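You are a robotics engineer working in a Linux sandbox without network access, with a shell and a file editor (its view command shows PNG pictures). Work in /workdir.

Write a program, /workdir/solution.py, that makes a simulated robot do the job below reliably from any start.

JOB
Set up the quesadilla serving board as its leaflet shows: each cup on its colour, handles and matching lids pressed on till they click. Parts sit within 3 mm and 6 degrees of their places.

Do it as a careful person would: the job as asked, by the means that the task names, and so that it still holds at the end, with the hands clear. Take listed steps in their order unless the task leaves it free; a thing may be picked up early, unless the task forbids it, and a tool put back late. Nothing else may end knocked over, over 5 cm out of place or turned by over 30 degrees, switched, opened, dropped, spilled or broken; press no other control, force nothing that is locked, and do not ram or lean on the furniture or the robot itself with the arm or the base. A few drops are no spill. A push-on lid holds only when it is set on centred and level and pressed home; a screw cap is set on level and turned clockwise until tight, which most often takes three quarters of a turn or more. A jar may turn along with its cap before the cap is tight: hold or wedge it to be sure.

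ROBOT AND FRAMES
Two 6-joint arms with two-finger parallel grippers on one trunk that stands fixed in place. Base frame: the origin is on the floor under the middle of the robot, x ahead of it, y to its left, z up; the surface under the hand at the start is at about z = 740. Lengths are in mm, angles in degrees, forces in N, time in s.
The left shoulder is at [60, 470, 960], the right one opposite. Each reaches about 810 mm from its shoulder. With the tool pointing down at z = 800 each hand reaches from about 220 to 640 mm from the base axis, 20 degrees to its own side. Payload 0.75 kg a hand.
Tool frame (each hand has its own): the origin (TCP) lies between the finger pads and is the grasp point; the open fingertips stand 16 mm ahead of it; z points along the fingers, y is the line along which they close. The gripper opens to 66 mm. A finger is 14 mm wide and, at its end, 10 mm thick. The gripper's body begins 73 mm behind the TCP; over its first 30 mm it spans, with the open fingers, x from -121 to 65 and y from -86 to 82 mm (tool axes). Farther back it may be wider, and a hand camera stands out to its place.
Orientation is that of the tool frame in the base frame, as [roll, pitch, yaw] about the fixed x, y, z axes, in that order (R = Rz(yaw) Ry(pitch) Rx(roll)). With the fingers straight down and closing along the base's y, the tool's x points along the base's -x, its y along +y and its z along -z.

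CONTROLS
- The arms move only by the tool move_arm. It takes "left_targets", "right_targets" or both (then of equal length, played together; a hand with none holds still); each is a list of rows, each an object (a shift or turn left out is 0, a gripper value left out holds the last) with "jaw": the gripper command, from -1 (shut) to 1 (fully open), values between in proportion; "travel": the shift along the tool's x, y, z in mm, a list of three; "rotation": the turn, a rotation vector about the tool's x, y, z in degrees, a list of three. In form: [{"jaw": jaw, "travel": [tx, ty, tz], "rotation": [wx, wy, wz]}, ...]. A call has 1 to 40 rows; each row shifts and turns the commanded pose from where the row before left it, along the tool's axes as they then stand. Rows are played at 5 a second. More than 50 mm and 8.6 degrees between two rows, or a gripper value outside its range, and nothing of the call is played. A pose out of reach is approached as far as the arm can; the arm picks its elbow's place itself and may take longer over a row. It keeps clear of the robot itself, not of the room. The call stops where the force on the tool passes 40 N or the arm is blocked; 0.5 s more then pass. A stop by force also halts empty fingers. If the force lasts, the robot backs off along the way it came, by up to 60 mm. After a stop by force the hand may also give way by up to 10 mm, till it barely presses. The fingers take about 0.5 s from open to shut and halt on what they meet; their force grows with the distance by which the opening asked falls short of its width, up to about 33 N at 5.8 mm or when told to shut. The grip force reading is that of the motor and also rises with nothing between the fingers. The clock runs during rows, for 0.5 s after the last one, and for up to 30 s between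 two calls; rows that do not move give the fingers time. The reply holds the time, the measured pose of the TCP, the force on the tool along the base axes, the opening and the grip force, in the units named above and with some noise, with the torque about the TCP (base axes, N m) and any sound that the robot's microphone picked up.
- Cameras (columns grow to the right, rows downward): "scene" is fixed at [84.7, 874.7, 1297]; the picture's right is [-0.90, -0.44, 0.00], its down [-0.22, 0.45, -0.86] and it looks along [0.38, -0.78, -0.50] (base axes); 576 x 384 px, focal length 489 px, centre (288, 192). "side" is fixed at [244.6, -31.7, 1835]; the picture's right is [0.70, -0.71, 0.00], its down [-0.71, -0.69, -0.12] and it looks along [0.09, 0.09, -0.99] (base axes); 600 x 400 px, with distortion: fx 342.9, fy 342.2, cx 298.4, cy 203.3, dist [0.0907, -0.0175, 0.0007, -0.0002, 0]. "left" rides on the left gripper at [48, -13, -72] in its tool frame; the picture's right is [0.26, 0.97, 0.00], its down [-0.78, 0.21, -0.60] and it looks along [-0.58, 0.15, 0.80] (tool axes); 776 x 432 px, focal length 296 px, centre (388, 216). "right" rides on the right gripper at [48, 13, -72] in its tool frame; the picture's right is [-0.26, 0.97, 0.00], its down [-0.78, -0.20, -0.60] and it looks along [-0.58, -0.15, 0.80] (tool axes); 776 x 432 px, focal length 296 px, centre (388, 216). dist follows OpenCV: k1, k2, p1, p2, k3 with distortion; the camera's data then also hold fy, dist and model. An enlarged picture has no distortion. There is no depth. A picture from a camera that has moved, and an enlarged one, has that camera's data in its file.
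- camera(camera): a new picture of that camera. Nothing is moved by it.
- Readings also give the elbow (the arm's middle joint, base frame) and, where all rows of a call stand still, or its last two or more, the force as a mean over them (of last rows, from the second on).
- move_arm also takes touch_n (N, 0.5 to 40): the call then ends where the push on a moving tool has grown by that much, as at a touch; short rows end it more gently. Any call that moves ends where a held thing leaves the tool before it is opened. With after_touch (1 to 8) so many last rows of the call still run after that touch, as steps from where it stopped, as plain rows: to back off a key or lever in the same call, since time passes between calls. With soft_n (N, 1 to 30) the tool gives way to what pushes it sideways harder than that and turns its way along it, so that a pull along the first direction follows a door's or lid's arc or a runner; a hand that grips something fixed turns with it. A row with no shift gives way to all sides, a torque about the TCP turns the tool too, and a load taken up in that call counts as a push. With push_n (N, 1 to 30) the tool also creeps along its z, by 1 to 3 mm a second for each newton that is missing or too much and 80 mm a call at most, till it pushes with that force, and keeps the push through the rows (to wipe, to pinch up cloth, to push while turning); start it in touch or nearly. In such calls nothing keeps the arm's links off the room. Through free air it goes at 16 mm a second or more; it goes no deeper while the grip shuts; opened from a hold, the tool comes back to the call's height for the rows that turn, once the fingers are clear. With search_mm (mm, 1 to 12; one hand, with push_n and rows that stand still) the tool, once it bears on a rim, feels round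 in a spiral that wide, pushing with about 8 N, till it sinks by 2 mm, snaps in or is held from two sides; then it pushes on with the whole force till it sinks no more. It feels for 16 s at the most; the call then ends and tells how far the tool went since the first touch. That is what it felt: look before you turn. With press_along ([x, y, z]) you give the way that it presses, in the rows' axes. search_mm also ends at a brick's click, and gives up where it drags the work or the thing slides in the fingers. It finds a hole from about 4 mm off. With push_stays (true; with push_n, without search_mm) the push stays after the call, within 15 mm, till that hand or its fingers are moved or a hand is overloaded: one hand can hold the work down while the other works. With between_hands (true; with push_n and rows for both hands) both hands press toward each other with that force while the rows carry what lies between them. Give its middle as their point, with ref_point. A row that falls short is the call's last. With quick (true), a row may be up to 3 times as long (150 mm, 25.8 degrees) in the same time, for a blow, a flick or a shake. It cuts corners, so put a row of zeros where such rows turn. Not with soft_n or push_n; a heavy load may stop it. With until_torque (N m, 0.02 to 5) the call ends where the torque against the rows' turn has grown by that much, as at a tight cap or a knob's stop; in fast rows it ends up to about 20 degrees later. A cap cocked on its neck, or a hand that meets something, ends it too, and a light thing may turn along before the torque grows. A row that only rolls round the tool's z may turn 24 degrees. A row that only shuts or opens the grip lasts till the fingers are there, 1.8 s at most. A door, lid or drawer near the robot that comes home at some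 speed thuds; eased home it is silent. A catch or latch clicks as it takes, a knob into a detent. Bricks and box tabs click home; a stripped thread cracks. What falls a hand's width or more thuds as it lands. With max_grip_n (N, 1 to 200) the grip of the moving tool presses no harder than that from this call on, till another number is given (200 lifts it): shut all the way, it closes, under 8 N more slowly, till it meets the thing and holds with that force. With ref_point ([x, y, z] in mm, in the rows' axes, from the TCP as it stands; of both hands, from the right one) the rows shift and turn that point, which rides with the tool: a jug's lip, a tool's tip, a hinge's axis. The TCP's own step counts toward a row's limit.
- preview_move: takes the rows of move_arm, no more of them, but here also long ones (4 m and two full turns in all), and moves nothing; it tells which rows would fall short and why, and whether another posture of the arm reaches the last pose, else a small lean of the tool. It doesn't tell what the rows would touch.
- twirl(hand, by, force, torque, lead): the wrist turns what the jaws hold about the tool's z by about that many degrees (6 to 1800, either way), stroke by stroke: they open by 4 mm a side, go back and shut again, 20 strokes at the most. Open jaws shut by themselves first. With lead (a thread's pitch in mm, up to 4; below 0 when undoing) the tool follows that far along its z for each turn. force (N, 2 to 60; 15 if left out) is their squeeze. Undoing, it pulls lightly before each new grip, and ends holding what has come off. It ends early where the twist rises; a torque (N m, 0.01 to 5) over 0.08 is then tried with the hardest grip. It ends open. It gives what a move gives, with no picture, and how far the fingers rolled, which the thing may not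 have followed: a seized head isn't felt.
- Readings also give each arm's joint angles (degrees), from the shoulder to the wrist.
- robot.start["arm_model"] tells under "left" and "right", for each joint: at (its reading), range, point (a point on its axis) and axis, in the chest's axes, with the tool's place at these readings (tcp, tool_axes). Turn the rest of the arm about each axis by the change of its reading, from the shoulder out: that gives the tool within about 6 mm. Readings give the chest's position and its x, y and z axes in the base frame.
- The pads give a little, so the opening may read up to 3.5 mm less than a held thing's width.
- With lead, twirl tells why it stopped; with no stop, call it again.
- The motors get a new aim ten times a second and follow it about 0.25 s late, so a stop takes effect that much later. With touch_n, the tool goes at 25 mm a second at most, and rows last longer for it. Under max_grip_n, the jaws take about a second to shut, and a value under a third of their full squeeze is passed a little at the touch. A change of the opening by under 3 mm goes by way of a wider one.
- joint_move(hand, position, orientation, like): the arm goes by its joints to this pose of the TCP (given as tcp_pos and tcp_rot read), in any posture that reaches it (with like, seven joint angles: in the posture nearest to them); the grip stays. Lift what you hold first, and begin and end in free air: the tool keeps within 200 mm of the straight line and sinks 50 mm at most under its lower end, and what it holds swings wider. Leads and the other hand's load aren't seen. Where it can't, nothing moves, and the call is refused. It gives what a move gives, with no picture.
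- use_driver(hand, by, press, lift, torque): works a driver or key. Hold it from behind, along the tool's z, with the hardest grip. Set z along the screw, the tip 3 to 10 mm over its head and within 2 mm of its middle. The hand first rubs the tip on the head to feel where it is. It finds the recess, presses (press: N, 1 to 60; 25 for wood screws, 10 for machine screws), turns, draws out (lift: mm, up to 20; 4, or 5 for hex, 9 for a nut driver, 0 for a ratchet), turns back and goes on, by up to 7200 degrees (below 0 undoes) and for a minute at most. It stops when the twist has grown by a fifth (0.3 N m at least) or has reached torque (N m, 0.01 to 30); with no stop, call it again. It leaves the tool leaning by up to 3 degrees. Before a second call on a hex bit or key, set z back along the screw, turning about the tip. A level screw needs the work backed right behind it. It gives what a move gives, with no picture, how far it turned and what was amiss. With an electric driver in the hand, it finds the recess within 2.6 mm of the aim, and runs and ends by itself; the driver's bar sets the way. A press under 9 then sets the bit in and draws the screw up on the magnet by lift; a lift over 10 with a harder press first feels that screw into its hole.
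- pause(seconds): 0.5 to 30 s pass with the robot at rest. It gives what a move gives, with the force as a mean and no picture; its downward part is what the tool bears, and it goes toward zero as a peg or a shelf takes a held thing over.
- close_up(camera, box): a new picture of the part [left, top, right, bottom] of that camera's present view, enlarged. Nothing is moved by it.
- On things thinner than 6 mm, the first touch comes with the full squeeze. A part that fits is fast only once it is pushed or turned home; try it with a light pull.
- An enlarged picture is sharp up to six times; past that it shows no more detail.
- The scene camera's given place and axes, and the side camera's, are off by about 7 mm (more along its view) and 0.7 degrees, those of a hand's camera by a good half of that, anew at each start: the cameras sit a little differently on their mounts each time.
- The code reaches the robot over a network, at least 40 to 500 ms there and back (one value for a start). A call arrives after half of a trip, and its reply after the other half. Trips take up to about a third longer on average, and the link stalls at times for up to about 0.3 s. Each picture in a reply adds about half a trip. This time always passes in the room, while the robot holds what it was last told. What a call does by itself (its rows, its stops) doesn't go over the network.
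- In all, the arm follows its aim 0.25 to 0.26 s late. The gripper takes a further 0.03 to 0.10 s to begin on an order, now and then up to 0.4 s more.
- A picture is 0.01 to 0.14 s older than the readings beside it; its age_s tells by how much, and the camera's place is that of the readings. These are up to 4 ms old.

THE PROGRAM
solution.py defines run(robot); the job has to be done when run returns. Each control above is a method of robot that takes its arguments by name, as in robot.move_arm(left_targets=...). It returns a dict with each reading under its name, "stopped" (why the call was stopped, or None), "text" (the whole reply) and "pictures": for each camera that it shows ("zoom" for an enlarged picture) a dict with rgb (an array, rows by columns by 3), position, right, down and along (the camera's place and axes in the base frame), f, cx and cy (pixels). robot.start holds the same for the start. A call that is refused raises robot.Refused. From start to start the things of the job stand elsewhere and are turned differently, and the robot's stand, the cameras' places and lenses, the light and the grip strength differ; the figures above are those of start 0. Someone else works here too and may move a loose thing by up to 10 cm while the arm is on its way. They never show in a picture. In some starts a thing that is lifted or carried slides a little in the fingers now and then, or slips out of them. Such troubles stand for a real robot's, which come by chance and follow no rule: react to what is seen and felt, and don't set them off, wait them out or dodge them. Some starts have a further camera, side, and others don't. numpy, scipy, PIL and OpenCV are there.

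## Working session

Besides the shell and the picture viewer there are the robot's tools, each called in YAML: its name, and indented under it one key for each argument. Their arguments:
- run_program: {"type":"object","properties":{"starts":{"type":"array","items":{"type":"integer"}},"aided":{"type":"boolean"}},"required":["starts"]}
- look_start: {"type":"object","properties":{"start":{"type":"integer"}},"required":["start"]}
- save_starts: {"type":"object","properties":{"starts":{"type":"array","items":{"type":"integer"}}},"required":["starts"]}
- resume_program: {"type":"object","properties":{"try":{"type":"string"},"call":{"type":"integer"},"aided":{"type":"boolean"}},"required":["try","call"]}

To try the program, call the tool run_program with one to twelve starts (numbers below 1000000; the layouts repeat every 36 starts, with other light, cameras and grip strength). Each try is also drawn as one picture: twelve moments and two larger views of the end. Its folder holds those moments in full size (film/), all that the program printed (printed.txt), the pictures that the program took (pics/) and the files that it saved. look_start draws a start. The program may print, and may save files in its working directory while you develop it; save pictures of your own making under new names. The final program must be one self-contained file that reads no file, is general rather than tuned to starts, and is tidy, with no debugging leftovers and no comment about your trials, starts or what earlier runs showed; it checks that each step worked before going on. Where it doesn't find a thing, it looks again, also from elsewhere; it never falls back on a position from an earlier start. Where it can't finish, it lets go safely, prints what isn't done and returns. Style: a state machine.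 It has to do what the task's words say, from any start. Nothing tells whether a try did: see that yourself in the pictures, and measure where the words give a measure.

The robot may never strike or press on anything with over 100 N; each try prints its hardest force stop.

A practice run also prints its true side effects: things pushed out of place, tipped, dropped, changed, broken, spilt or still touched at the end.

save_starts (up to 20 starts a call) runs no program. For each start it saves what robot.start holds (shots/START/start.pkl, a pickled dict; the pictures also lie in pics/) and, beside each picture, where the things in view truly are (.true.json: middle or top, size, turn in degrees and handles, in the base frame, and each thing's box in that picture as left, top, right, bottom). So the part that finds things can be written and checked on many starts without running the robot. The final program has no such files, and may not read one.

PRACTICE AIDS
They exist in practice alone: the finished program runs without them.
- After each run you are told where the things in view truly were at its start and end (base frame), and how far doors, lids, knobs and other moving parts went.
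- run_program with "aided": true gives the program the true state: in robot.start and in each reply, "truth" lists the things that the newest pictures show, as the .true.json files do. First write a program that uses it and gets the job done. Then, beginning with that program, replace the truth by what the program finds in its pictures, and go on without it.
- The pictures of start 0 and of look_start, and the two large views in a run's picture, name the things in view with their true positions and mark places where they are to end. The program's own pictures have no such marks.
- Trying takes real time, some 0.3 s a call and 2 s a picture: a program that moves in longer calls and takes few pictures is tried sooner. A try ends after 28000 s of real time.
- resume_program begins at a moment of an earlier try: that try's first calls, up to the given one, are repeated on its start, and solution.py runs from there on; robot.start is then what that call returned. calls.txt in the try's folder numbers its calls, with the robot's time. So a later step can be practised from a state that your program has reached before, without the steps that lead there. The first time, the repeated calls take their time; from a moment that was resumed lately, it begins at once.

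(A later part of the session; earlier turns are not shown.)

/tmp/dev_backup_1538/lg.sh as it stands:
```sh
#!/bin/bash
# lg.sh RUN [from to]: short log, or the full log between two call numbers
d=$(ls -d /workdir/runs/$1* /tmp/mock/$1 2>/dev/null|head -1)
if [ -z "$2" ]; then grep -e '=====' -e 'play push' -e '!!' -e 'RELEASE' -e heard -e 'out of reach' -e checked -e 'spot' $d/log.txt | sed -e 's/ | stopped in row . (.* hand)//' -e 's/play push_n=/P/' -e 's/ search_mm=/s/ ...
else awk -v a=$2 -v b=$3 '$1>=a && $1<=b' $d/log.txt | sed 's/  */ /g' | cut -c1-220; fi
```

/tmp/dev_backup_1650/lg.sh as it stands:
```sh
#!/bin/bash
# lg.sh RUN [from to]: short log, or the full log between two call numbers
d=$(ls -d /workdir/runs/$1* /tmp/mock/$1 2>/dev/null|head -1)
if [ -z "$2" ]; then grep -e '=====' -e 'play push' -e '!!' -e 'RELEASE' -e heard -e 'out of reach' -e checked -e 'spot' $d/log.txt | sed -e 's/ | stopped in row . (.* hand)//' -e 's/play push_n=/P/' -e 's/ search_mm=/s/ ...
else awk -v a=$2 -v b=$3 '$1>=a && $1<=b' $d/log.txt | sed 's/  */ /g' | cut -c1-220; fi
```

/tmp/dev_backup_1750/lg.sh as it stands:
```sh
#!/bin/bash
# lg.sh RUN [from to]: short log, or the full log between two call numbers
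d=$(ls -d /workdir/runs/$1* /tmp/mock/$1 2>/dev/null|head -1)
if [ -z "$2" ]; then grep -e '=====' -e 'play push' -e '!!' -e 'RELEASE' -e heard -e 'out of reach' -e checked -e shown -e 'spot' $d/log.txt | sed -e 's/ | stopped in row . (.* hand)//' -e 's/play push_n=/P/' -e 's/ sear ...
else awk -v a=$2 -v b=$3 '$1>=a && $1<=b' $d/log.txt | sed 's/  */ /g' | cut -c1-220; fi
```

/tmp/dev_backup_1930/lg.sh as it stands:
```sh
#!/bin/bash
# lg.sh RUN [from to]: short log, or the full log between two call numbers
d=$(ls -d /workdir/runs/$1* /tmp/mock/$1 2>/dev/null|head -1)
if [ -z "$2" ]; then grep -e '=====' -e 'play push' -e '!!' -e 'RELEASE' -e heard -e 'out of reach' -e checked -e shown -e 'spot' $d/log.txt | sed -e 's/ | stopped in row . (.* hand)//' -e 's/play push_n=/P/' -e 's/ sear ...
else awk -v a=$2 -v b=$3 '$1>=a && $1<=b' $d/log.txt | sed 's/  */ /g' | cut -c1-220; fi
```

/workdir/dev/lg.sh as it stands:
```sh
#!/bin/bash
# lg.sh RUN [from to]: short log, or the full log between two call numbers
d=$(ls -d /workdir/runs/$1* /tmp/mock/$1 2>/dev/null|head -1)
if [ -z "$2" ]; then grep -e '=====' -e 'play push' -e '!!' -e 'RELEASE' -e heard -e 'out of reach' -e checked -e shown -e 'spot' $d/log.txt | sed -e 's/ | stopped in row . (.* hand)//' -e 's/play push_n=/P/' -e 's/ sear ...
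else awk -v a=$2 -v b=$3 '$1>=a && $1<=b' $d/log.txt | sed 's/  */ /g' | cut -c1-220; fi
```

View /tmp/m.png

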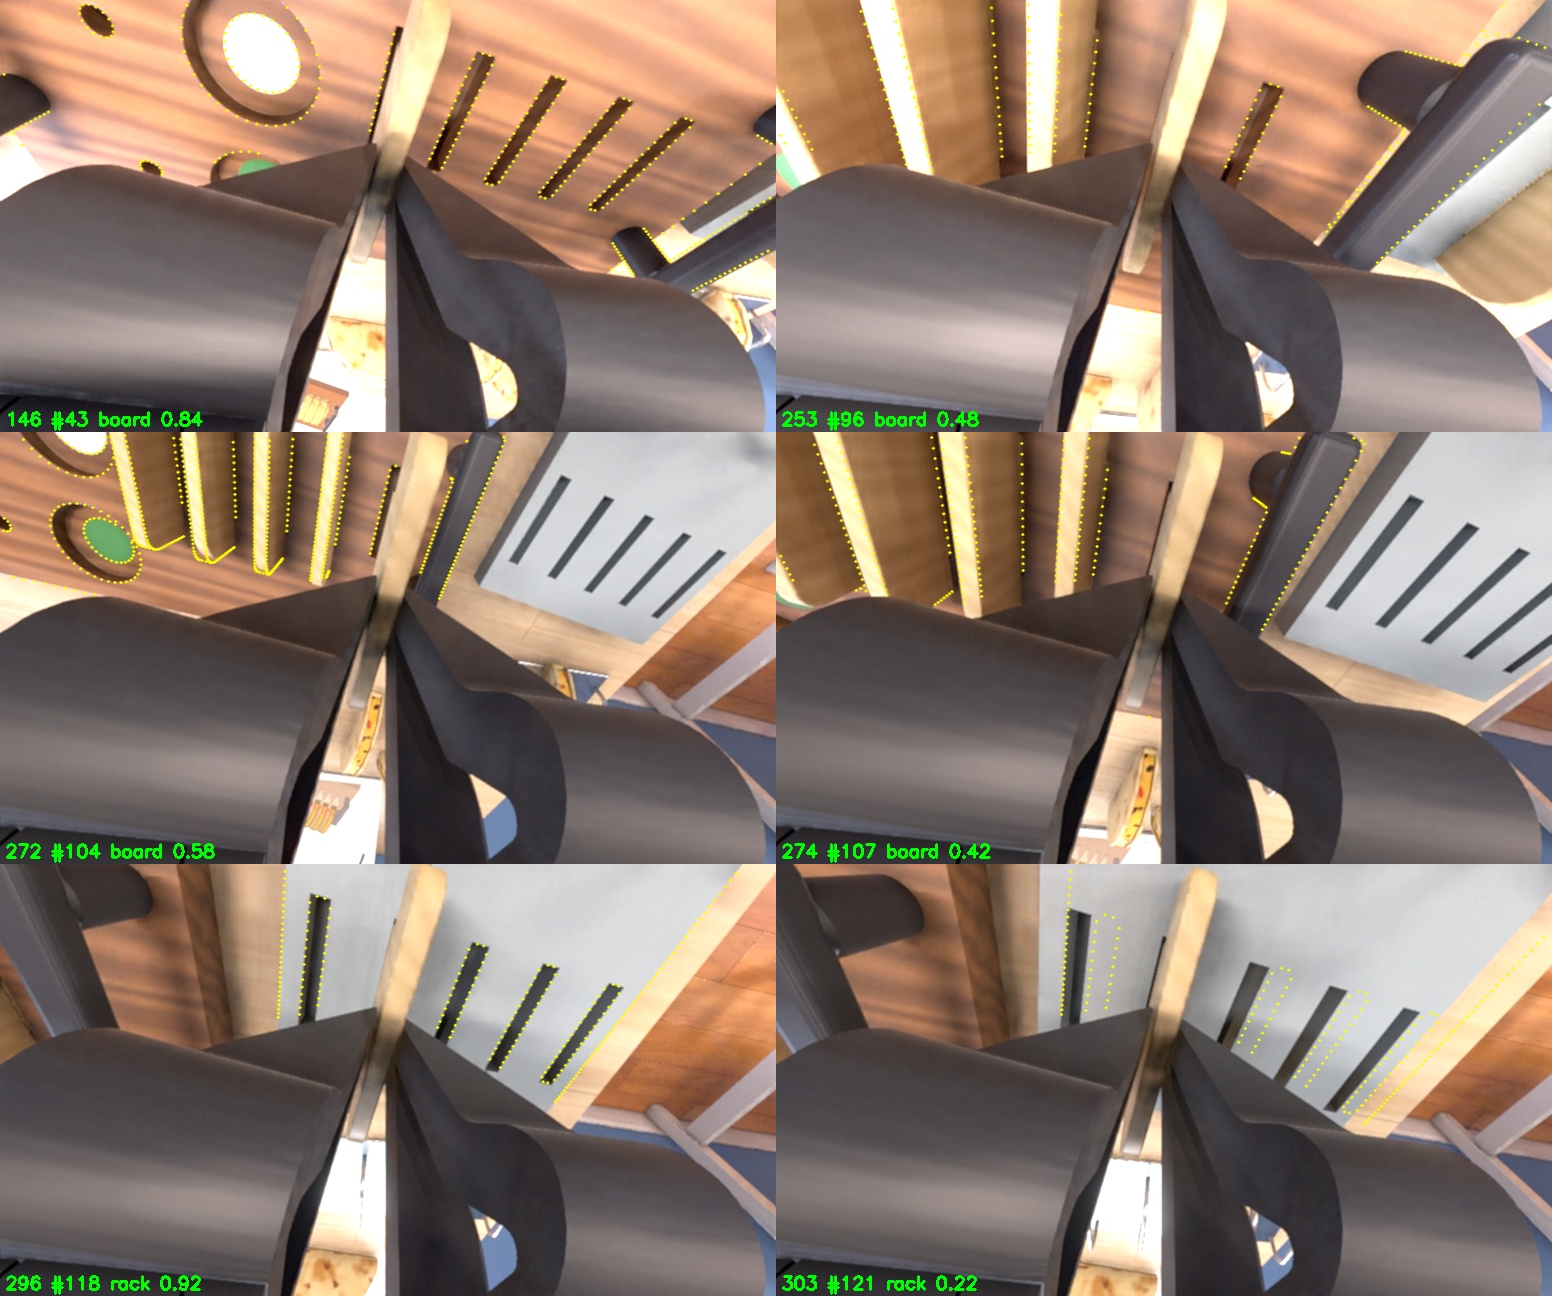

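```bash
cd /workdir/dev; for r in 44 45 46 48 49 50 52; do echo "#### $r"; grep -e '!!' -e DROP -e FELL -e shown /workdir/runs/023_start$r/log.txt | grep -v 'Not done' | sed 's/  */ /g' | cut -c1-230 | head -42; done
```

```text
#### 44
263 DROP red cup row 6 from [ 496.3 -144.5 780.4] hand now [375.2 5.2 847.5]
263 !! ALIGN: the right arm did not get there: the held thing left the tool
269 FELL [{'name': 'salsa cup', 'centre': [466.0, -184.0, 757.0], 'size': [52.0, 52.0, 34.0], 'yaw': 101.0, 'tilt': 180, 'foot_top_z': [740.0, 774.0]}]
298 DROP white cup row 2 from [655.5 74.2 779.9] hand now [570.8 55.0 851.4]
298 !! ALIGN: the left arm did not get there: the held thing left the tool
304 FELL [{'name': 'sour cream cup', 'centre': [653.0, 84.0, 757.0], 'size': [52.0, 52.0, 34.0], 'yaw': 119.0, 'tilt': 0, 'foot_top_z': [740.0, 774.0]}]
320 DROP white cup row 10 from [650.7 81.2 780.9] hand now [420.7 25.1 847.5]
320 !! ALIGN: the left arm did not get there: the held thing left the tool
326 FELL [{'name': 'sour cream cup', 'centre': [510.0, 51.0, 781.0], 'size': [52.0, 52.0, 34.0], 'yaw': 158.0, 'tilt': 0, 'foot_top_z': [764.0, 798.0]}]
355 DROP green cup row 6 from [ 369.4 -138.4 779.4] hand now [443.9 -31.8 846.9]
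355 !! ALIGN: the right arm did not get there: the held thing left the tool
361 FELL [{'name': 'guacamole cup', 'centre': [383.0, -197.0, 757.0], 'size': [52.0, 52.0, 34.0], 'yaw': 143.0, 'tilt': 180, 'foot_top_z': [740.0, 774.0]}]
399 !! INSERT: the spoon seems to have moved in the fingers
411 shown spoon [-1.1 0.1 3.3 0.3 1.6 0.0]
530 shown quesadilla [-1.0 -0.1 -8.0 -0.3 0.8 0.1]
566 shown quesadilla [ -1.9 -0.3 0.8 -0.4 -13.7 0.0]
578 !! INSERT: the quesadilla does not go down into its place
585 DROP quesadilla row 2 from [422.0 117.2 856.8] hand now [417.9 121.3 860.8]
585 !! SHOW: the left arm did not get there: the held thing left the tool
591 FELL [{'name': 'toasted quesadilla', 'centre': [428.0, 122.0, 790.0], 'size': [15.0, 103.0, 52.0], 'yaw': -92.0, 'tilt': 0, 'foot_top_z': [764.0, 815.0]}]
616 !! GRASP: the hand does not get to the quesadilla
645 shown quesadilla [ 0.3 0.0 -1.6 0.1 -0.1 0.2]
684 shown quesadilla [-1.7 -0.3 0.0 -0.4 0.0 0.2]
718 DROP quesadilla row 5 from [686.6 314.3 786.9] hand now [556.4 200.2 871.4]
718 !! SHOW: the left arm did not get there: the held thing left the tool
724 FELL [{'name': 'toasted quesadilla', 'centre': [679.0, 295.0, 749.0], 'size': [15.0, 103.0, 52.0], 'yaw': 169.0, 'tilt': 93, 'foot_top_z': [739.0, 760.0]}]
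747 !! 747 calls 924
#### 45
255 DROP red cup row 6 from [ 471.9 -160.6 779.3] hand now [362.8 -4.8 845.8]
255 !! ALIGN: the right arm did not get there: the held thing left the tool
261 FELL [{'name': 'salsa cup', 'centre': [433.0, -181.0, 757.0], 'size': [52.0, 52.0, 34.0], 'yaw': -79.0, 'tilt': 180, 'foot_top_z': [740.0, 774.0]}, {'name': 'sour cream cup', 'centre': [723.0, -178.0, 757.0], 'size': [52.0, 52
287 DROP white cup row 7 from [ 723.9 -185.5 784.9] hand now [525.6 -61.8 852.3]
287 !! ALIGN: the right arm did not get there: the held thing left the tool
293 FELL [{'name': 'sour cream cup', 'centre': [621.0, -117.0, 757.0], 'size': [52.0, 52.0, 34.0], 'yaw': 109.0, 'tilt': 0, 'foot_top_z': [740.0, 774.0]}]
309 DROP white cup row 1 from [ 619.7 -126.8 784.7] hand now [569.8 -96.3 854.3]
309 !! ALIGN: the right arm did not get there: the held thing left the tool
315 FELL [{'name': 'sour cream cup', 'centre': [619.0, -121.0, 757.0], 'size': [52.0, 52.0, 34.0], 'yaw': 108.0, 'tilt': 0, 'foot_top_z': [740.0, 774.0]}]
352 !! GRASP: the hand does not get to the green cup
363 !! GRASP: the hand does not get to the green cup
374 !! GRASP: the hand does not get to the green cup
385 !! GRASP: the hand does not get to the green cup
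402 DROP green cup row 5 from [ 389.6 -215.1 783.5] hand now [ 435.3 -119.3 846.6]
402 !! ALIGN: the right arm did not get there: the held thing left the tool
408 FELL [{'name': 'salsa cup', 'centre': [451.0, -165.0, 757.0], 'size': [52.0, 52.0, 34.0], 'yaw': -81.0, 'tilt': 180, 'foot_top_z': [740.0, 774.0]}, {'name': 'guacamole cup', 'centre': [379.0, -141.0, 765.0], 'size': [52.0, 52.
422 !! CHOOSE: no way found to bring a red cup to its place
423 !! CHOOSE: no way found to bring a red cup to its place
424 !! CHOOSE: no way found to bring a red cup to its place
425 !! CHOOSE: no way found to bring a red cup to its place
426 !! CHOOSE: no way found to bring a red cup to its place
427 !! CHOOSE: no way found to bring a red cup to its place
428 !! CHOOSE: no way found to bring a red cup to its place
429 !! CHOOSE: no way found to bring a red cup to its place
629 DROP quesadilla row 14 from [510.9 324.8 786.8] hand now [427.0 104.3 881.6]
629 !! SHOW: the left arm did not get there: the held thing left the tool
635 FELL [{'name': 'toasted quesadilla', 'centre': [584.0, 31.0, 747.0], 'size': [15.0, 103.0, 52.0], 'yaw': -9.0, 'tilt': 90, 'foot_top_z': [740.0, 755.0]}, {'name': 'toasted quesadilla', 'centre': [669.0, 75.0, 766.0], 'size': [
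666 shown quesadilla [ 1.3 -0.0 -1.0 -0.3 -7.2 0.3]
670 DROP quesadilla row 1 from [419.3 84.4 908.8] hand now [424.8 59.4 845.2]
670 !! ALIGN: the left arm did not get there: the held thing left the tool
676 FELL [{'name': 'toasted quesadilla', 'centre': [669.0, 75.0, 766.0], 'size': [15.0, 103.0, 52.0], 'yaw': 100.0, 'tilt': 0, 'foot_top_z': [740.0, 791.0]}, {'name': 'toasted quesadilla', 'centre': [415.0, 90.0, 790.0], 'size': [
697 shown quesadilla [ 2.3 -0.3 -0.7 -0.5 -7.2 0.6]
701 DROP quesadilla row 1 from [418.2 85.8 909.5] hand now [426.2 59.2 846.1]
701 !! ALIGN: the left arm did not get there: the held thing left the tool
707 FELL [{'name': 'toasted quesadilla', 'centre': [415.0, 90.0, 790.0], 'size': [15.0, 103.0, 52.0], 'yaw': -90.0, 'tilt': 0, 'foot_top_z': [764.0, 815.0]}, {'name': 'toasted quesadilla', 'centre': [419.0, 90.0, 841.0], 'size': [
738 shown quesadilla [-1.7 0.3 -1.6 0.4 0.2 0.4]
766 !! 766 calls 935
#### 46
254 DROP red cup row 1 from [ 338.0 -122.3 835.2] hand now [ 336.9 -120.1 796.9]
254 !! ALIGN: the right arm did not get there: the held thing left the tool
262 FELL [{'name': 'salsa cup', 'centre': [337.0, -124.0, 772.0], 'size': [52.0, 52.0, 34.0], 'yaw': 114.0, 'tilt': 0, 'foot_top_z': [755.0, 789.0]}]
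278 DROP green cup row 5 from [ 298.6 -333.9 781.8] hand now [ 406.0 -191.4 846.7]
278 !! ALIGN: the right arm did not get there: the held thing left the tool
284 FELL [{'name': 'guacamole cup', 'centre': [334.0, -291.0, 757.0], 'size': [52.0, 52.0, 34.0], 'yaw': -105.0, 'tilt': 0, 'foot_top_z': [740.0, 774.0]}]
328 DROP white cup row 12 from [ 675.5 -363.7 783.6] hand now [ 517.5 -225.3 855.2]
328 !! ALIGN: the right arm did not get there: the held thing left the tool
334 FELL [{'name': 'sour cream cup', 'centre': [570.0, -267.0, 757.0], 'size': [52.0, 52.0, 34.0], 'yaw': -129.0, 'tilt': 0, 'foot_top_z': [740.0, 774.0]}]
352 DROP white cup row 3 from [ 399.3 -119.5 834.4] hand now [ 400.1 -120.0 781.7]
352 !! ALIGN: the right arm did not get there: the held thing left the tool
360 FELL [{'name': 'sour cream cup', 'centre': [400.0, -124.0, 772.0], 'size': [52.0, 52.0, 34.0], 'yaw': -100.0, 'tilt': 0, 'foot_top_z': [755.0, 789.0]}]
405 DROP red cup row 1 from [ 338.1 -123.0 833.5] hand now [ 334.0 -120.8 796.3]
405 !! ALIGN: the right arm did not get there: the held thing left the tool
413 FELL [{'name': 'salsa cup', 'centre': [336.0, -123.0, 772.0], 'size': [52.0, 52.0, 34.0], 'yaw': 111.0, 'tilt': 0, 'foot_top_z': [755.0, 789.0]}]
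548 !! INSERT: the spoon does not go down into its place
560 shown spoon [-2.2 0.2 2.2 0.4 1.9 -0.0]
659 !! INSERT: the spoon seems to have moved in the fingers
671 shown spoon [-0.8 -0.2 -0.6 -0.4 0.3 -0.0]
755 !! INSERT: the spoon seems to have moved in the fingers
767 shown spoon [ 0.8 -0.1 5.3 -0.5 -0.8 0.0]
817 shown quesadilla [ 3.0 0.4 -8.3 0.3 -0.7 -0.0]
821 DROP quesadilla row 5 from [420.4 88.4 875.9] hand now [373.6 26.7 862.5]
821 !! ALIGN: the left arm did not get there: the held thing left the tool
827 FELL [{'name': 'toasted quesadilla', 'centre': [382.0, 25.0, 806.0], 'size': [15.0, 103.0, 52.0], 'yaw': -91.0, 'tilt': 90, 'foot_top_z': [798.0, 813.0]}]
855 DROP quesadilla row 6 from [588.2 182.1 787.4] hand now [420.2 90.6 886.5]
855 !! SHOW: the left arm did not get there: the held thing left the tool
861 FELL [{'name': 'toasted quesadilla', 'centre': [507.0, 137.0, 786.0], 'size': [15.0, 103.0, 52.0], 'yaw': -89.0, 'tilt': 28, 'foot_top_z': [739.0, 833.0]}]
889 DROP quesadilla row 2 from [529.0 140.6 787.6] hand now [467.5 108.9 872.3]
889 !! SHOW: the left arm did not get there: the held thing left the tool
895 FELL [{'name': 'toasted quesadilla', 'centre': [512.0, 135.0, 787.0], 'size': [15.0, 103.0, 52.0], 'yaw': -89.0, 'tilt': 30, 'foot_top_z': [739.0, 835.0]}]
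926 shown quesadilla [ 2.1 0.4 -4.3 0.3 -0.8 0.0]
930 DROP quesadilla row 11 from [419.5 88.1 900.7] hand now [339.0 -12.9 855.3]
930 !! ALIGN: the left arm did not get there: the held thing left the tool
936 FELL [{'name': 'toasted quesadilla', 'centre': [532.0, 136.0, 769.0], 'size': [15.0, 103.0, 52.0], 'yaw': -88.0, 'tilt': 4, 'foot_top_z': [740.0, 798.0]}, {'name': 'toasted quesadilla', 'centre': [327.0, -5.0, 771.0], 'size': 
952 DROP quesadilla row 1 from [533.1 139.5 785.2] hand now [485.7 119.7 861.9]
952 !! SHOW: the left arm did not get there: the held thing left the tool
958 FELL [{'name': 'toasted quesadilla', 'centre': [526.0, 138.0, 769.0], 'size': [15.0, 103.0, 52.0], 'yaw': -87.0, 'tilt': 3, 'foot_top_z': [740.0, 797.0]}, {'name': 'toasted quesadilla', 'centre': [327.0, -5.0, 771.0], 'size': 
979 shown quesadilla [ 1.4 0.4 1.0 0.4 -3.7 -0.1]
1004 !! APPROACH: the board is not where it was
1012 !! 1012 calls 1392
#### 48
237 !! INSERT: the divider does not go down into its place
249 shown divider [ 0.0 0.3 -1.2 -0.1 -0.8 -0.2]
331 DROP red cup row 7 from [ 417.4 -302.0 780.1] hand now [ 325.5 -147.7 832.4]
331 !! ALIGN: the right arm did not get there: the held thing left the tool
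339 FELL [{'name': 'salsa cup', 'centre': [354.0, -200.0, 781.0], 'size': [52.0, 52.0, 34.0], 'yaw': 76.0, 'tilt': 0, 'foot_top_z': [764.0, 798.0]}]
365 DROP green cup row 6 from [ 307.1 -296.7 782.4] hand now [ 450.2 -147.1 846.5]
365 !! ALIGN: the right arm did not get there: the held thing left the tool
371 FELL [{'name': 'guacamole cup', 'centre': [359.0, -238.0, 820.0], 'size': [52.0, 52.0, 34.0], 'yaw': 82.0, 'tilt': 0, 'foot_top_z': [803.0, 837.0]}]
398 DROP white cup row 4 from [ 520.0 -307.1 781.5] hand now [ 433.8 -206.6 844.3]
398 !! ALIGN: the right arm did not get there: the held thing left the tool
404 FELL [{'name': 'sour cream cup', 'centre': [508.0, -293.0, 757.0], 'size': [52.0, 52.0, 34.0], 'yaw': 93.0, 'tilt': 0, 'foot_top_z': [740.0, 774.0]}]
420 DROP white cup row 7 from [ 506.0 -292.3 781.9] hand now [ 418.8 -186.2 846.4]
420 !! ALIGN: the right arm did not get there: the held thing left the tool
426 FELL [{'name': 'sour cream cup', 'centre': [466.0, -239.0, 781.0], 'size': [52.0, 52.0, 34.0], 'yaw': 114.0, 'tilt': 0, 'foot_top_z': [764.0, 798.0]}]
456 !! ALIGN: the board is not where it was
468 shown spoon [ 3.3 -0.3 1.7 0.0 -2.0 -0.0]
486 !! INSERT: the spoon does not go down into its place
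498 shown spoon [ 2.4 -0.4 1.0 -0.2 -2.1 0.0]
520 !! 520 calls 655
#### 49
232 !! INSERT: the divider does not go down into its place
244 shown divider [ 2.1 -0.3 -4.3 -0.3 -1.7 -0.1]
278 DROP red cup row 2 from [ 625.2 -151.1 787.0] hand now [ 544.8 -117.2 853.5]
278 !! ALIGN: the right arm did not get there: the held thing left the tool
284 FELL [{'name': 'salsa cup', 'centre': [624.0, -157.0, 757.0], 'size': [52.0, 52.0, 34.0], 'yaw': -18.0, 'tilt': 0, 'foot_top_z': [740.0, 774.0]}]
300 DROP red cup row 10 from [ 624.6 -150.6 785.0] hand now [392.5 -59.2 851.8]
300 !! ALIGN: the right arm did not get there: the held thing left the tool
306 FELL [{'name': 'salsa cup', 'centre': [542.0, -116.0, 765.0], 'size': [52.0, 52.0, 34.0], 'yaw': 86.0, 'tilt': 81, 'foot_top_z': [734.0, 795.0]}]
332 DROP green cup row 1 from [ 317.2 -219.7 782.8] hand now [ 339.7 -187.6 847.7]
332 !! ALIGN: the right arm did not get there: the held thing left the tool
338 FELL [{'name': 'guacamole cup', 'centre': [317.0, -211.0, 757.0], 'size': [52.0, 52.0, 34.0], 'yaw': 101.0, 'tilt': 0, 'foot_top_z': [740.0, 774.0]}]
354 DROP green cup row 12 from [ 317.6 -212.3 781.4] hand now [442.7 -41.3 844.9]
354 !! ALIGN: the right arm did not get there: the held thing left the tool
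360 FELL [{'name': 'guacamole cup', 'centre': [426.0, -91.0, 789.0], 'size': [52.0, 52.0, 34.0], 'yaw': -177.0, 'tilt': 81, 'foot_top_z': [751.0, 826.0]}]
386 DROP white cup row 8 from [ 423.1 -234.2 782.3] hand now [394.6 -67.6 846.1]
386 !! ALIGN: the right arm did not get there: the held thing left the tool
392 FELL [{'name': 'sour cream cup', 'centre': [416.0, -245.0, 757.0], 'size': [52.0, 52.0, 34.0], 'yaw': 108.0, 'tilt': 180, 'foot_top_z': [740.0, 774.0]}]
463 !! ALIGN: the spoon seems to have moved in the fingers
475 shown spoon [-12.7 -0.1 8.2 -0.6 16.4 0.1]
480 !! ALIGN: the left arm did not get there: it is held back
492 shown spoon [-10.2 -0.1 4.7 -0.2 13.4 0.0]
528 !! ALIGN: the left arm did not get there: it is held back
540 shown spoon [-26.9 0.1 14.2 -0.1 35.6 -0.2]
568 !! ALIGN: something holds up the spoon
580 shown spoon [ 0.4 -0.2 -1.6 -0.1 -0.9 0.0]
594 !! INSERT: the spoon does not go down into its place
606 shown spoon [-8.3 -0.6 -2.3 -0.8 9.5 0.3]
619 !! INSERT: the spoon does not go down into its place
631 shown spoon [-8.4 -0.2 0.2 0.3 9.5 0.1]
650 !! INSERT: the spoon does not go down into its place
662 shown spoon [-1.0 0.2 0.2 0.1 1.5 0.0]
666 !! ALIGN: the rack is not where it was
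676 shown spoon [-0.6 0.0 -0.5 -0.5 0.2 0.0]
684 !! ALIGN: the rack is not where it was
694 shown spoon [ 1.8 0.2 -2.9 0.2 -3.6 -0.0]
756 !! ALIGN: the spoon seems to have moved in the fingers
768 shown spoon [-11.4 -0.1 1.0 -0.1 12.2 0.0]
774 !! ALIGN: something holds up the spoon
786 shown spoon [-3.6 -0.1 1.4 -0.5 6.0 0.1]
792 !! ALIGN: something holds up the spoon
804 shown spoon [-4.7 -0.1 1.9 -0.2 6.7 -0.0]
808 !! ALIGN: the rack is not where it was
#### 50
323 DROP red cup row 6 from [ 415.5 -199.7 782.8] hand now [447.1 -7.7 846.4]
323 !! ALIGN: the right arm did not get there: the held thing left the tool
329 FELL [{'name': 'salsa cup', 'centre': [417.0, -134.0, 820.0], 'size': [52.0, 52.0, 34.0], 'yaw': 67.0, 'tilt': 0, 'foot_top_z': [803.0, 837.0]}, {'name': 'sour cream cup', 'centre': [526.0, -267.0, 757.0], 'size': [52.0, 52.0,
355 DROP green cup row 5 from [ 324.8 -217.7 781.0] hand now [329.4 -50.5 845.7]
355 !! ALIGN: the right arm did not get there: the held thing left the tool
361 FELL [{'name': 'sour cream cup', 'centre': [526.0, -267.0, 757.0], 'size': [52.0, 52.0, 34.0], 'yaw': 162.0, 'tilt': 0, 'foot_top_z': [740.0, 774.0]}, {'name': 'guacamole cup', 'centre': [315.0, -180.0, 757.0], 'size': [52.0, 
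367 !! APPROACH: the green cup is not where it was
388 DROP green cup row 11 from [ 344.1 -250.3 781.0] hand now [338.2 -52.5 846.6]
388 !! ALIGN: the right arm did not get there: the held thing left the tool
394 FELL [{'name': 'sour cream cup', 'centre': [526.0, -267.0, 757.0], 'size': [52.0, 52.0, 34.0], 'yaw': 162.0, 'tilt': 0, 'foot_top_z': [740.0, 774.0]}, {'name': 'guacamole cup', 'centre': [329.0, -126.0, 781.0], 'size': [52.0, 
410 DROP white cup row 5 from [ 538.0 -264.6 784.3] hand now [ 475.1 -108.2 846.4]
410 !! ALIGN: the right arm did not get there: the held thing left the tool
416 FELL [{'name': 'sour cream cup', 'centre': [505.0, -213.0, 757.0], 'size': [52.0, 52.0, 34.0], 'yaw': 160.0, 'tilt': 0, 'foot_top_z': [740.0, 774.0]}, {'name': 'guacamole cup', 'centre': [329.0, -126.0, 781.0], 'size': [52.0, 
432 DROP white cup row 10 from [ 514.8 -210.2 780.4] hand now [400.8 68.3 846.0]
432 !! ALIGN: the right arm did not get there: the held thing left the tool
438 FELL [{'name': 'sour cream cup', 'centre': [421.0, 0.0, 811.0], 'size': [52.0, 52.0, 34.0], 'yaw': 157.0, 'tilt': 39, 'foot_top_z': [775.0, 847.0]}, {'name': 'guacamole cup', 'centre': [329.0, -126.0, 781.0], 'size': [52.0, 52
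570 DROP quesadilla row 9 from [521.7 378.1 784.9] hand now [428.8 115.1 880.0]
570 !! SHOW: the left arm did not get there: the held thing left the tool
576 FELL [{'name': 'toasted quesadilla', 'centre': [466.0, 221.0, 776.0], 'size': [15.0, 103.0, 52.0], 'yaw': -85.0, 'tilt': 12, 'foot_top_z': [740.0, 811.0]}, {'name': 'toasted quesadilla', 'centre': [589.0, 205.0, 770.0], 'size'
602 DROP quesadilla row 6 from [472.6 225.9 784.6] hand now [418.2 88.6 881.0]
602 !! SHOW: the left arm did not get there: the held thing left the tool
608 FELL [{'name': 'toasted quesadilla', 'centre': [423.0, 135.0, 790.0], 'size': [15.0, 103.0, 52.0], 'yaw': -86.0, 'tilt': 0, 'foot_top_z': [764.0, 815.0]}, {'name': 'toasted quesadilla', 'centre': [589.0, 205.0, 770.0], 'size':
639 shown quesadilla [-2.2 0.3 0.4 0.4 1.1 0.5]
643 DROP quesadilla row 1 from [416.6 88.5 908.4] hand now [392.5 56.9 890.4]
643 !! ALIGN: the left arm did not get there: the held thing left the tool
649 FELL [{'name': 'toasted quesadilla', 'centre': [408.0, 86.0, 790.0], 'size': [15.0, 103.0, 52.0], 'yaw': -90.0, 'tilt': 0, 'foot_top_z': [764.0, 816.0]}]
680 shown quesadilla [-2.6 -0.3 0.2 -0.1 1.0 0.4]
684 DROP quesadilla row 7 from [417.5 86.3 886.5] hand now [360.6 9.3 860.2]
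684 !! ALIGN: the left arm did not get there: the held thing left the tool
690 FELL [{'name': 'toasted quesadilla', 'centre': [362.0, 73.0, 785.0], 'size': [15.0, 103.0, 52.0], 'yaw': -86.0, 'tilt': 50, 'foot_top_z': [763.0, 808.0]}, {'name': 'toasted quesadilla', 'centre': [408.0, 102.0, 788.0], 'size':
716 DROP quesadilla row 2 from [593.0 276.3 787.3] hand now [538.1 212.8 865.8]
716 !! SHOW: the left arm did not get there: the held thing left the tool
722 FELL [{'name': 'toasted quesadilla', 'centre': [585.0, 273.0, 770.0], 'size': [15.0, 103.0, 52.0], 'yaw': -86.0, 'tilt': 0, 'foot_top_z': [744.0, 795.0]}, {'name': 'toasted quesadilla', 'centre': [408.0, 102.0, 788.0], 'size':
743 shown quesadilla [-1.5 -0.1 -0.2 0.0 0.0 0.1]
747 DROP quesadilla row 13 from [419.1 85.0 886.8] hand now [333.0 -29.2 846.9]
747 !! ALIGN: the left arm did not get there: the held thing left the tool
753 FELL [{'name': 'toasted quesadilla', 'centre': [305.0, -16.0, 771.0], 'size': [15.0, 103.0, 52.0], 'yaw': 15.0, 'tilt': 90, 'foot_top_z': [764.0, 779.0]}, {'name': 'toasted quesadilla', 'centre': [408.0, 102.0, 788.0], 'size':
769 !! CHECK: the board is not where it was
777 !! 777 calls 901
#### 52
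73 !! INSERT: the handle did not click
85 shown handle [ 4.2 -0.1 0.4 0.1 -2.8 -0.7]
277 DROP green cup row 12 from [ 312.7 -220.2 780.9] hand now [452.4 -47.3 844.6]
277 !! ALIGN: the right arm did not get there: the held thing left the tool
283 FELL [{'name': 'guacamole cup', 'centre': [426.0, -93.0, 781.0], 'size': [52.0, 52.0, 34.0], 'yaw': 45.0, 'tilt': 0, 'foot_top_z': [764.0, 798.0]}]
309 DROP red cup row 7 from [ 405.7 -240.7 781.4] hand now [326.6 -48.6 846.1]
309 !! ALIGN: the right arm did not get there: the held thing left the tool
315 FELL [{'name': 'salsa cup', 'centre': [344.0, -86.0, 781.0], 'size': [52.0, 52.0, 34.0], 'yaw': 104.0, 'tilt': 0, 'foot_top_z': [764.0, 798.0]}]
343 DROP white cup row 3 from [391.8 -47.3 836.5] hand now [389.1 -47.4 779.5]
343 !! ALIGN: the right arm did not get there: the held thing left the tool
351 FELL [{'name': 'sour cream cup', 'centre': [387.0, -42.0, 772.0], 'size': [52.0, 52.0, 34.0], 'yaw': -51.0, 'tilt': 0, 'foot_top_z': [755.0, 789.0]}]
427 !! ALIGN: something holds up the spoon
439 shown spoon [-0.4 0.2 0.1 0.1 0.6 -0.0]
445 !! ALIGN: something holds up the spoon
457 shown spoon [-1.4 0.3 0.4 0.1 2.5 0.0]
463 !! ALIGN: something holds up the spoon
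475 shown spoon [-1.6 0.1 0.5 -0.1 2.6 0.0]
481 !! ALIGN: something holds up the spoon
493 shown spoon [-1.5 0.3 0.0 0.2 2.8 0.0]
499 !! ALIGN: something holds up the spoon
511 shown spoon [-1.6 0.3 0.3 0.4 3.1 0.0]
517 !! ALIGN: something holds up the spoon
529 shown spoon [-1.7 0.2 1.2 0.3 2.5 0.0]
535 !! ALIGN: something holds up the spoon
547 shown spoon [-2.8 0.1 1.3 0.2 4.2 0.0]
560 !! INSERT: the spoon does not go down into its place
572 shown spoon [ 0.5 -0.2 6.9 -0.1 1.0 -0.0]
610 !! INSERT: the board is not where it was
622 shown spoon [ 3.9 0.0 1.6 0.1 -4.6 -0.0]
644 !! 644 calls 916
```

```bash
cd /workdir/dev; bash lg.sh 023_start46 | awk '$1>=520 && $1<=820'; bash lg.sh 023_start46 528 562 | cut -c1-180
```

```text
523 checked green lid [ -1.2 0.5 0.2 -0.0 0.0 105.0] ok 
523 ===== spoon from [294.9 144.4 743.0] to [105.0 63.0] right cost 2.1 lean 32 open 31
545 P3 [ 464.7 -170.5 820.9] op 6.8 F [ 0.8 -0.9 5.9] 
546 P7s3.0 [ 465.3 -174.0 818.1] op 6.8 F [0.9 1.9 7.5] went [0.4, -3.6, -2.7]
548 !! INSERT: the spoon does not go down into its place
560 shown spoon [-2.2 0.2 2.2 0.4 1.9 -0.0]
571 P3 [ 465.0 -170.7 818.3] op 6.7 F [-2.6 -2.7 6.6] 
572 P7s3.5 [ 462.1 -166.5 801.7] op 6.7 F [-2.9 -2.2 0.2] went [-3.2, 3.6, -16.7]: sank
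579 -- RELEASE height -3.2 off [ 0.2 -1.9]
594 checked spoon [-0.0 0.2 0.2 0.3 -1.1 0.2] ok TRUE [-1.0 1.0 -0.3] yaw 0 tilt 0
594 ===== spoon from [298.4 196.5 744.6] to [105.0 0.0] right cost 5.7 lean 40 open 31
612 P3 [ 400.3 -174.7 815.6] op 6.6 F [-0.4 0.7 6.0] 
613 P7s3.0 [ 398.3 -171.0 799.0] op 6.7 F [-1.3 -2.5 3.4] went [-2.1, 3.6, -16.8]: sank
618 -- RELEASE height -2.7 off [-0.5 1.2]
633 checked spoon [0.0 0.2 0.1 0.7 0.1 0.0] ok TRUE [ 0.0 0.0 -0.3] yaw 1 tilt 0
633 ===== spoon from [301.5 245.1 744.9] to [ 50.0 -80.0] RELAY left cost 0.0 lean 0 open 31
657 P3 [293.0 137.3 813.5] op 6.6 F [-0.6 -1.3 7.0] 
658 P7s3.0 [289.7 135.3 797.2] op 6.5 F [-1.0 0.0 5.3] went [-3.3, -1.8, -16.1]: sank
659 !! INSERT: the spoon seems to have moved in the fingers
671 shown spoon [-0.8 -0.2 -0.6 -0.4 0.3 -0.0]
681 P3 [290.9 134.8 797.7] op 6.5 F [-0.2 1.3 2.6] 
685 -- RELEASE height -0.8 off [ 0.8 -1.8]
689 ===== spoon from [290.1 140.6 743.7] to [105.0 -63.0] right cost 2.5 lean 24 open 31
712 P3 [ 336.9 -170.9 807.5] op 6.2 F [-3.2 -2.2 2.9] 
718 -- RELEASE height 3.1 off [1.3 2.3]
734 checked spoon [-0.3 -0.1 0.2 -3.6 -4.9 3.7] NOT OK TRUE [-3.0 3.0 -0.3] yaw 2 tilt 7
734 ===== spoon from [ 336.4 -171.8 748.5] to [105.0 -63.0] right cost 0.0 lean 0 open 31
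752 P3 [ 336.6 -167.9 811.5] op 6.7 F [1.4 0.9 2.9] 
753 P7s4.0 [ 335.4 -167.8 797.6] op 6.7 F [ 2.9 -6.7 4.3] went [-1.7, -0.3, -5.7]
755 !! INSERT: the spoon seems to have moved in the fingers
767 shown spoon [ 0.8 -0.1 5.3 -0.5 -0.8 0.0]
778 P3 [ 337.7 -167.4 812.5] op 6.7 F [-5.9 -6.8 5.4] 
779 P7s4.5 [ 337.6 -167.4 797.5] op 6.7 F [-0.5 -0.6 5.8] went [-0.5, -0.1, -15.0]: sank
782 -- RELEASE height 0.4 off [0.2 1.1]
797 checked spoon [-0.0 -0.0 0.1 0.6 0.1 0.4] ok TRUE [ 1.0 0.0 -0.3] yaw 0 tilt 0
797 ===== quesadilla from [530.5 288.2 742.1] to [-40.0 -72.0] RELAY left cost 0.1 lean 8 open 25
817 shown quesadilla [ 3.0 0.4 -8.3 0.3 -0.7 -0.0]
528 move r 3 [294.2 135.0 829.1] err [-0.9 -0.3 -1.1] 0.5 Fz 0.7 op 66.1 
529 fit 187 rack sup 0.74 seen 446 share 0.82 d [ 0.0 -0.1 0.6 -0.0 0.1 0.0] at [378.2 190.9 740.6]
529 -- GRASP
530 move r 3 [294.5 140.3 818.7] err [ 0.4 -0.0 -1.6] 0.3 Fz 0.7 op 31.0 
531 move r 4 [294.8 144.5 804.9] err [ 0.8 -0.2 -1.0] 0.3 Fz 2.7 op 31.0 
532 move r 2 [294.8 144.5 799.9] err [0.7 0.5 1.9] 0.1 Fz 0.8 op 31.0 
533 play max_grip_n=22 [295.2 145.0 801.5] op 6.8 grip 25.1 F [-0.7 -0.8 0.0] 
534 move r 3 [295.2 145.0 809.5] err [-0.7 -1.8 1.6] 0.3 Fz -4.3 op 6.8 
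535 move r 5 [295.2 145.0 846.5] err [-1.2 0.6 3.5] 0.4 Fz -4.8 op 6.8 
535 -- ALIGN
536 move r 17 [ 462.8 -174.0 894.2] err [3.5 0.7 1.1] 0.2 Fz 2.1 op 6.8 
537 fit 188 spoon sup 0.73 seen 60 share 0.54 d [-0.6 0.0 -0.7 0.0 0.7 7.6] at [ 466.5 -171.3 837.7]
537 fit 189 spoon sup 0.74 seen 67 share 0.60 d [-1.3 -0.0 -1.4 -0.1 4.0 -3.4] at [ 466.5 -170.6 837.0]
537 fit 190 board sup 0.59 seen 257 share 0.45 d [-0.0 0.8 -0.2 0.1 -0.1 -0.3] at [400.2 -67.7 763.8]
538 move r 8 [ 462.9 -174.0 832.6] err [0.3 1.4 2.8] 0.3 Fz 2.8 op 6.8 
539 fit 191 spoon sup 0.67 seen 72 share 0.64 d [ 2.1 -0.5 -0.7 -0.6 -0.9 -2.8] at [ 463.2 -173.3 776.8]
539 fit 192 spoon sup 0.70 seen 73 share 0.66 d [ 3.1 -0.6 -0.1 -0.4 0.7 -2.7] at [ 463.1 -174.3 777.4]
539 fit 193 board sup 0.59 seen 152 share 0.29 d [-0.6 -0.6 -0.3 -0.0 -0.0 0.2] at [399.6 -67.1 763.7]
540 move r 3 [ 462.7 -172.1 828.1] err [0.4 0.8 0.3] 0.5 Fz 2.9 op 6.8 
540 -- INSERT
541 move r 2 [ 462.7 -172.1 825.1] err [-2.4 -0.5 -0.3] 0.3 Fz 2.5 op 6.8 
542 move r 1 [ 462.7 -172.1 824.8] err [-0.6 -1.0 -1.3] 0.3 Fz 1.3 op 6.8 
543 move r 1 [ 462.7 -172.1 823.5] err [0.7 0.1 0.4] 0.4 Fz 1.4 op 6.8 
544 move r 4 [ 462.7 -172.1 818.6] err [2.0 1.5 2.4] 0.8 Fz 3.6 op 6.8 
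545 play push_n=3 [ 464.7 -170.5 820.9] op 6.8 grip 24.0 F [ 0.8 -0.9 5.9] 
546 play push_n=7 search_mm=3.0 [ 465.3 -174.0 818.1] op 6.8 grip 24.4 F [0.9 1.9 7.5] the right went: [0.4, -3.6, -2.7]
547 play touch_n=0.5 [ 464.9 -174.3 818.4] op 6.8 grip 23.9 F [-3.8 -1.4 0.6] stopped in row 2 (right hand): the force on the tool changed by as much as was asked; the commanded po
548 fit 194 spoon sup 0.69 seen 55 share 0.48 d [ 0.1 -0.1 1.6 -0.3 -0.1 7.1] at [ 466.0 -173.4 761.4]
548 fit 195 spoon sup 0.72 seen 57 share 0.51 d [ 0.4 -0.2 2.8 -0.1 0.2 7.3] at [ 466.0 -173.7 762.7]
548 fit 196 board sup 0.55 seen 108 share 0.21 d [-0.3 -0.4 -0.5 0.0 -0.1 0.1] at [399.2 -66.8 763.5]
548 !! INSERT: the spoon does not go down into its place
548 -- RECOVER
550 move r 3 [ 465.0 -174.3 826.5] err [-0.1 -0.5 1.2] 0.3 Fz -2.7 op 6.8 
551 move r 5 [ 465.0 -174.3 858.5] err [-1.1 0.4 -0.6] 0.3 Fz -3.8 op 6.7 
551 -- SHOW
552 move r 2 [ 463.9 -173.8 904.9] err [-1.6 -0.4 0.7] 0.0 Fz -3.0 op 6.7 
554 move r 19 [419.9 -89.8 939.8] err [ 0.6 0.4 -0.0] 0.3 Fz -1.1 op 6.8 
556 move l 1 [ 339.7 501.3 1038.0] err [-1.7 0.0 4.9] 0.7 Fz -2.7 op 65.7 
558 move l 25 [433.3 110.3 937.3] err [ 0.9 0.4 -0.3] 0.5 Fz 1.3 op 65.7 
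560 move l 26 [ 340.0 500.0 1030.0] err [-1.7 0.5 1.6] 0.5 Fz -1.3 op 65.7 
560 fingers sup 0.81 seen 127 [ 0.6 0.0 -0.9 0.0 0.1 0.1]
560 fit 197 spoon sup 0.86 seen 120 share 0.54 d [-2.2 0.2 2.2 0.2 1.7 0.3] at [422.4 -89.7 885.3]
560 fit 198 spoon sup 0.87 seen 119 share 0.54 d [ 9.5 0.2 3.7 0.3 -13.1 -1.0] at [422.5 -89.6 885.4]
560 fit 199 spoon sup 0.85 seen 123 share 0.54 d [-13.9 0.1 3.8 0.5 16.6 0.3] at [422.5 -89.6 885.3]
560 fit 200 spoon sup 0.66 seen 103 share 0.47 d [ 19.6 0.4 8.0 0.1 -21.0 1.3] at [423.3 -89.9 885.7]
560 fit 201 spoon sup 0.26 seen 134 share 0.60 d [-28.8 -0.9 -4.7 -0.4 22.3 4.2] at [419.4 -88.6 872.0]
560 shown spoon [-2.2 0.2 2.2 0.4 1.9 -0.0]
560 -- ALIGN
561 move r 1 [420.9 -87.7 940.5] err [-0.7 0.5 0.9] 0.3 Fz -1.5 op 6.7 
```

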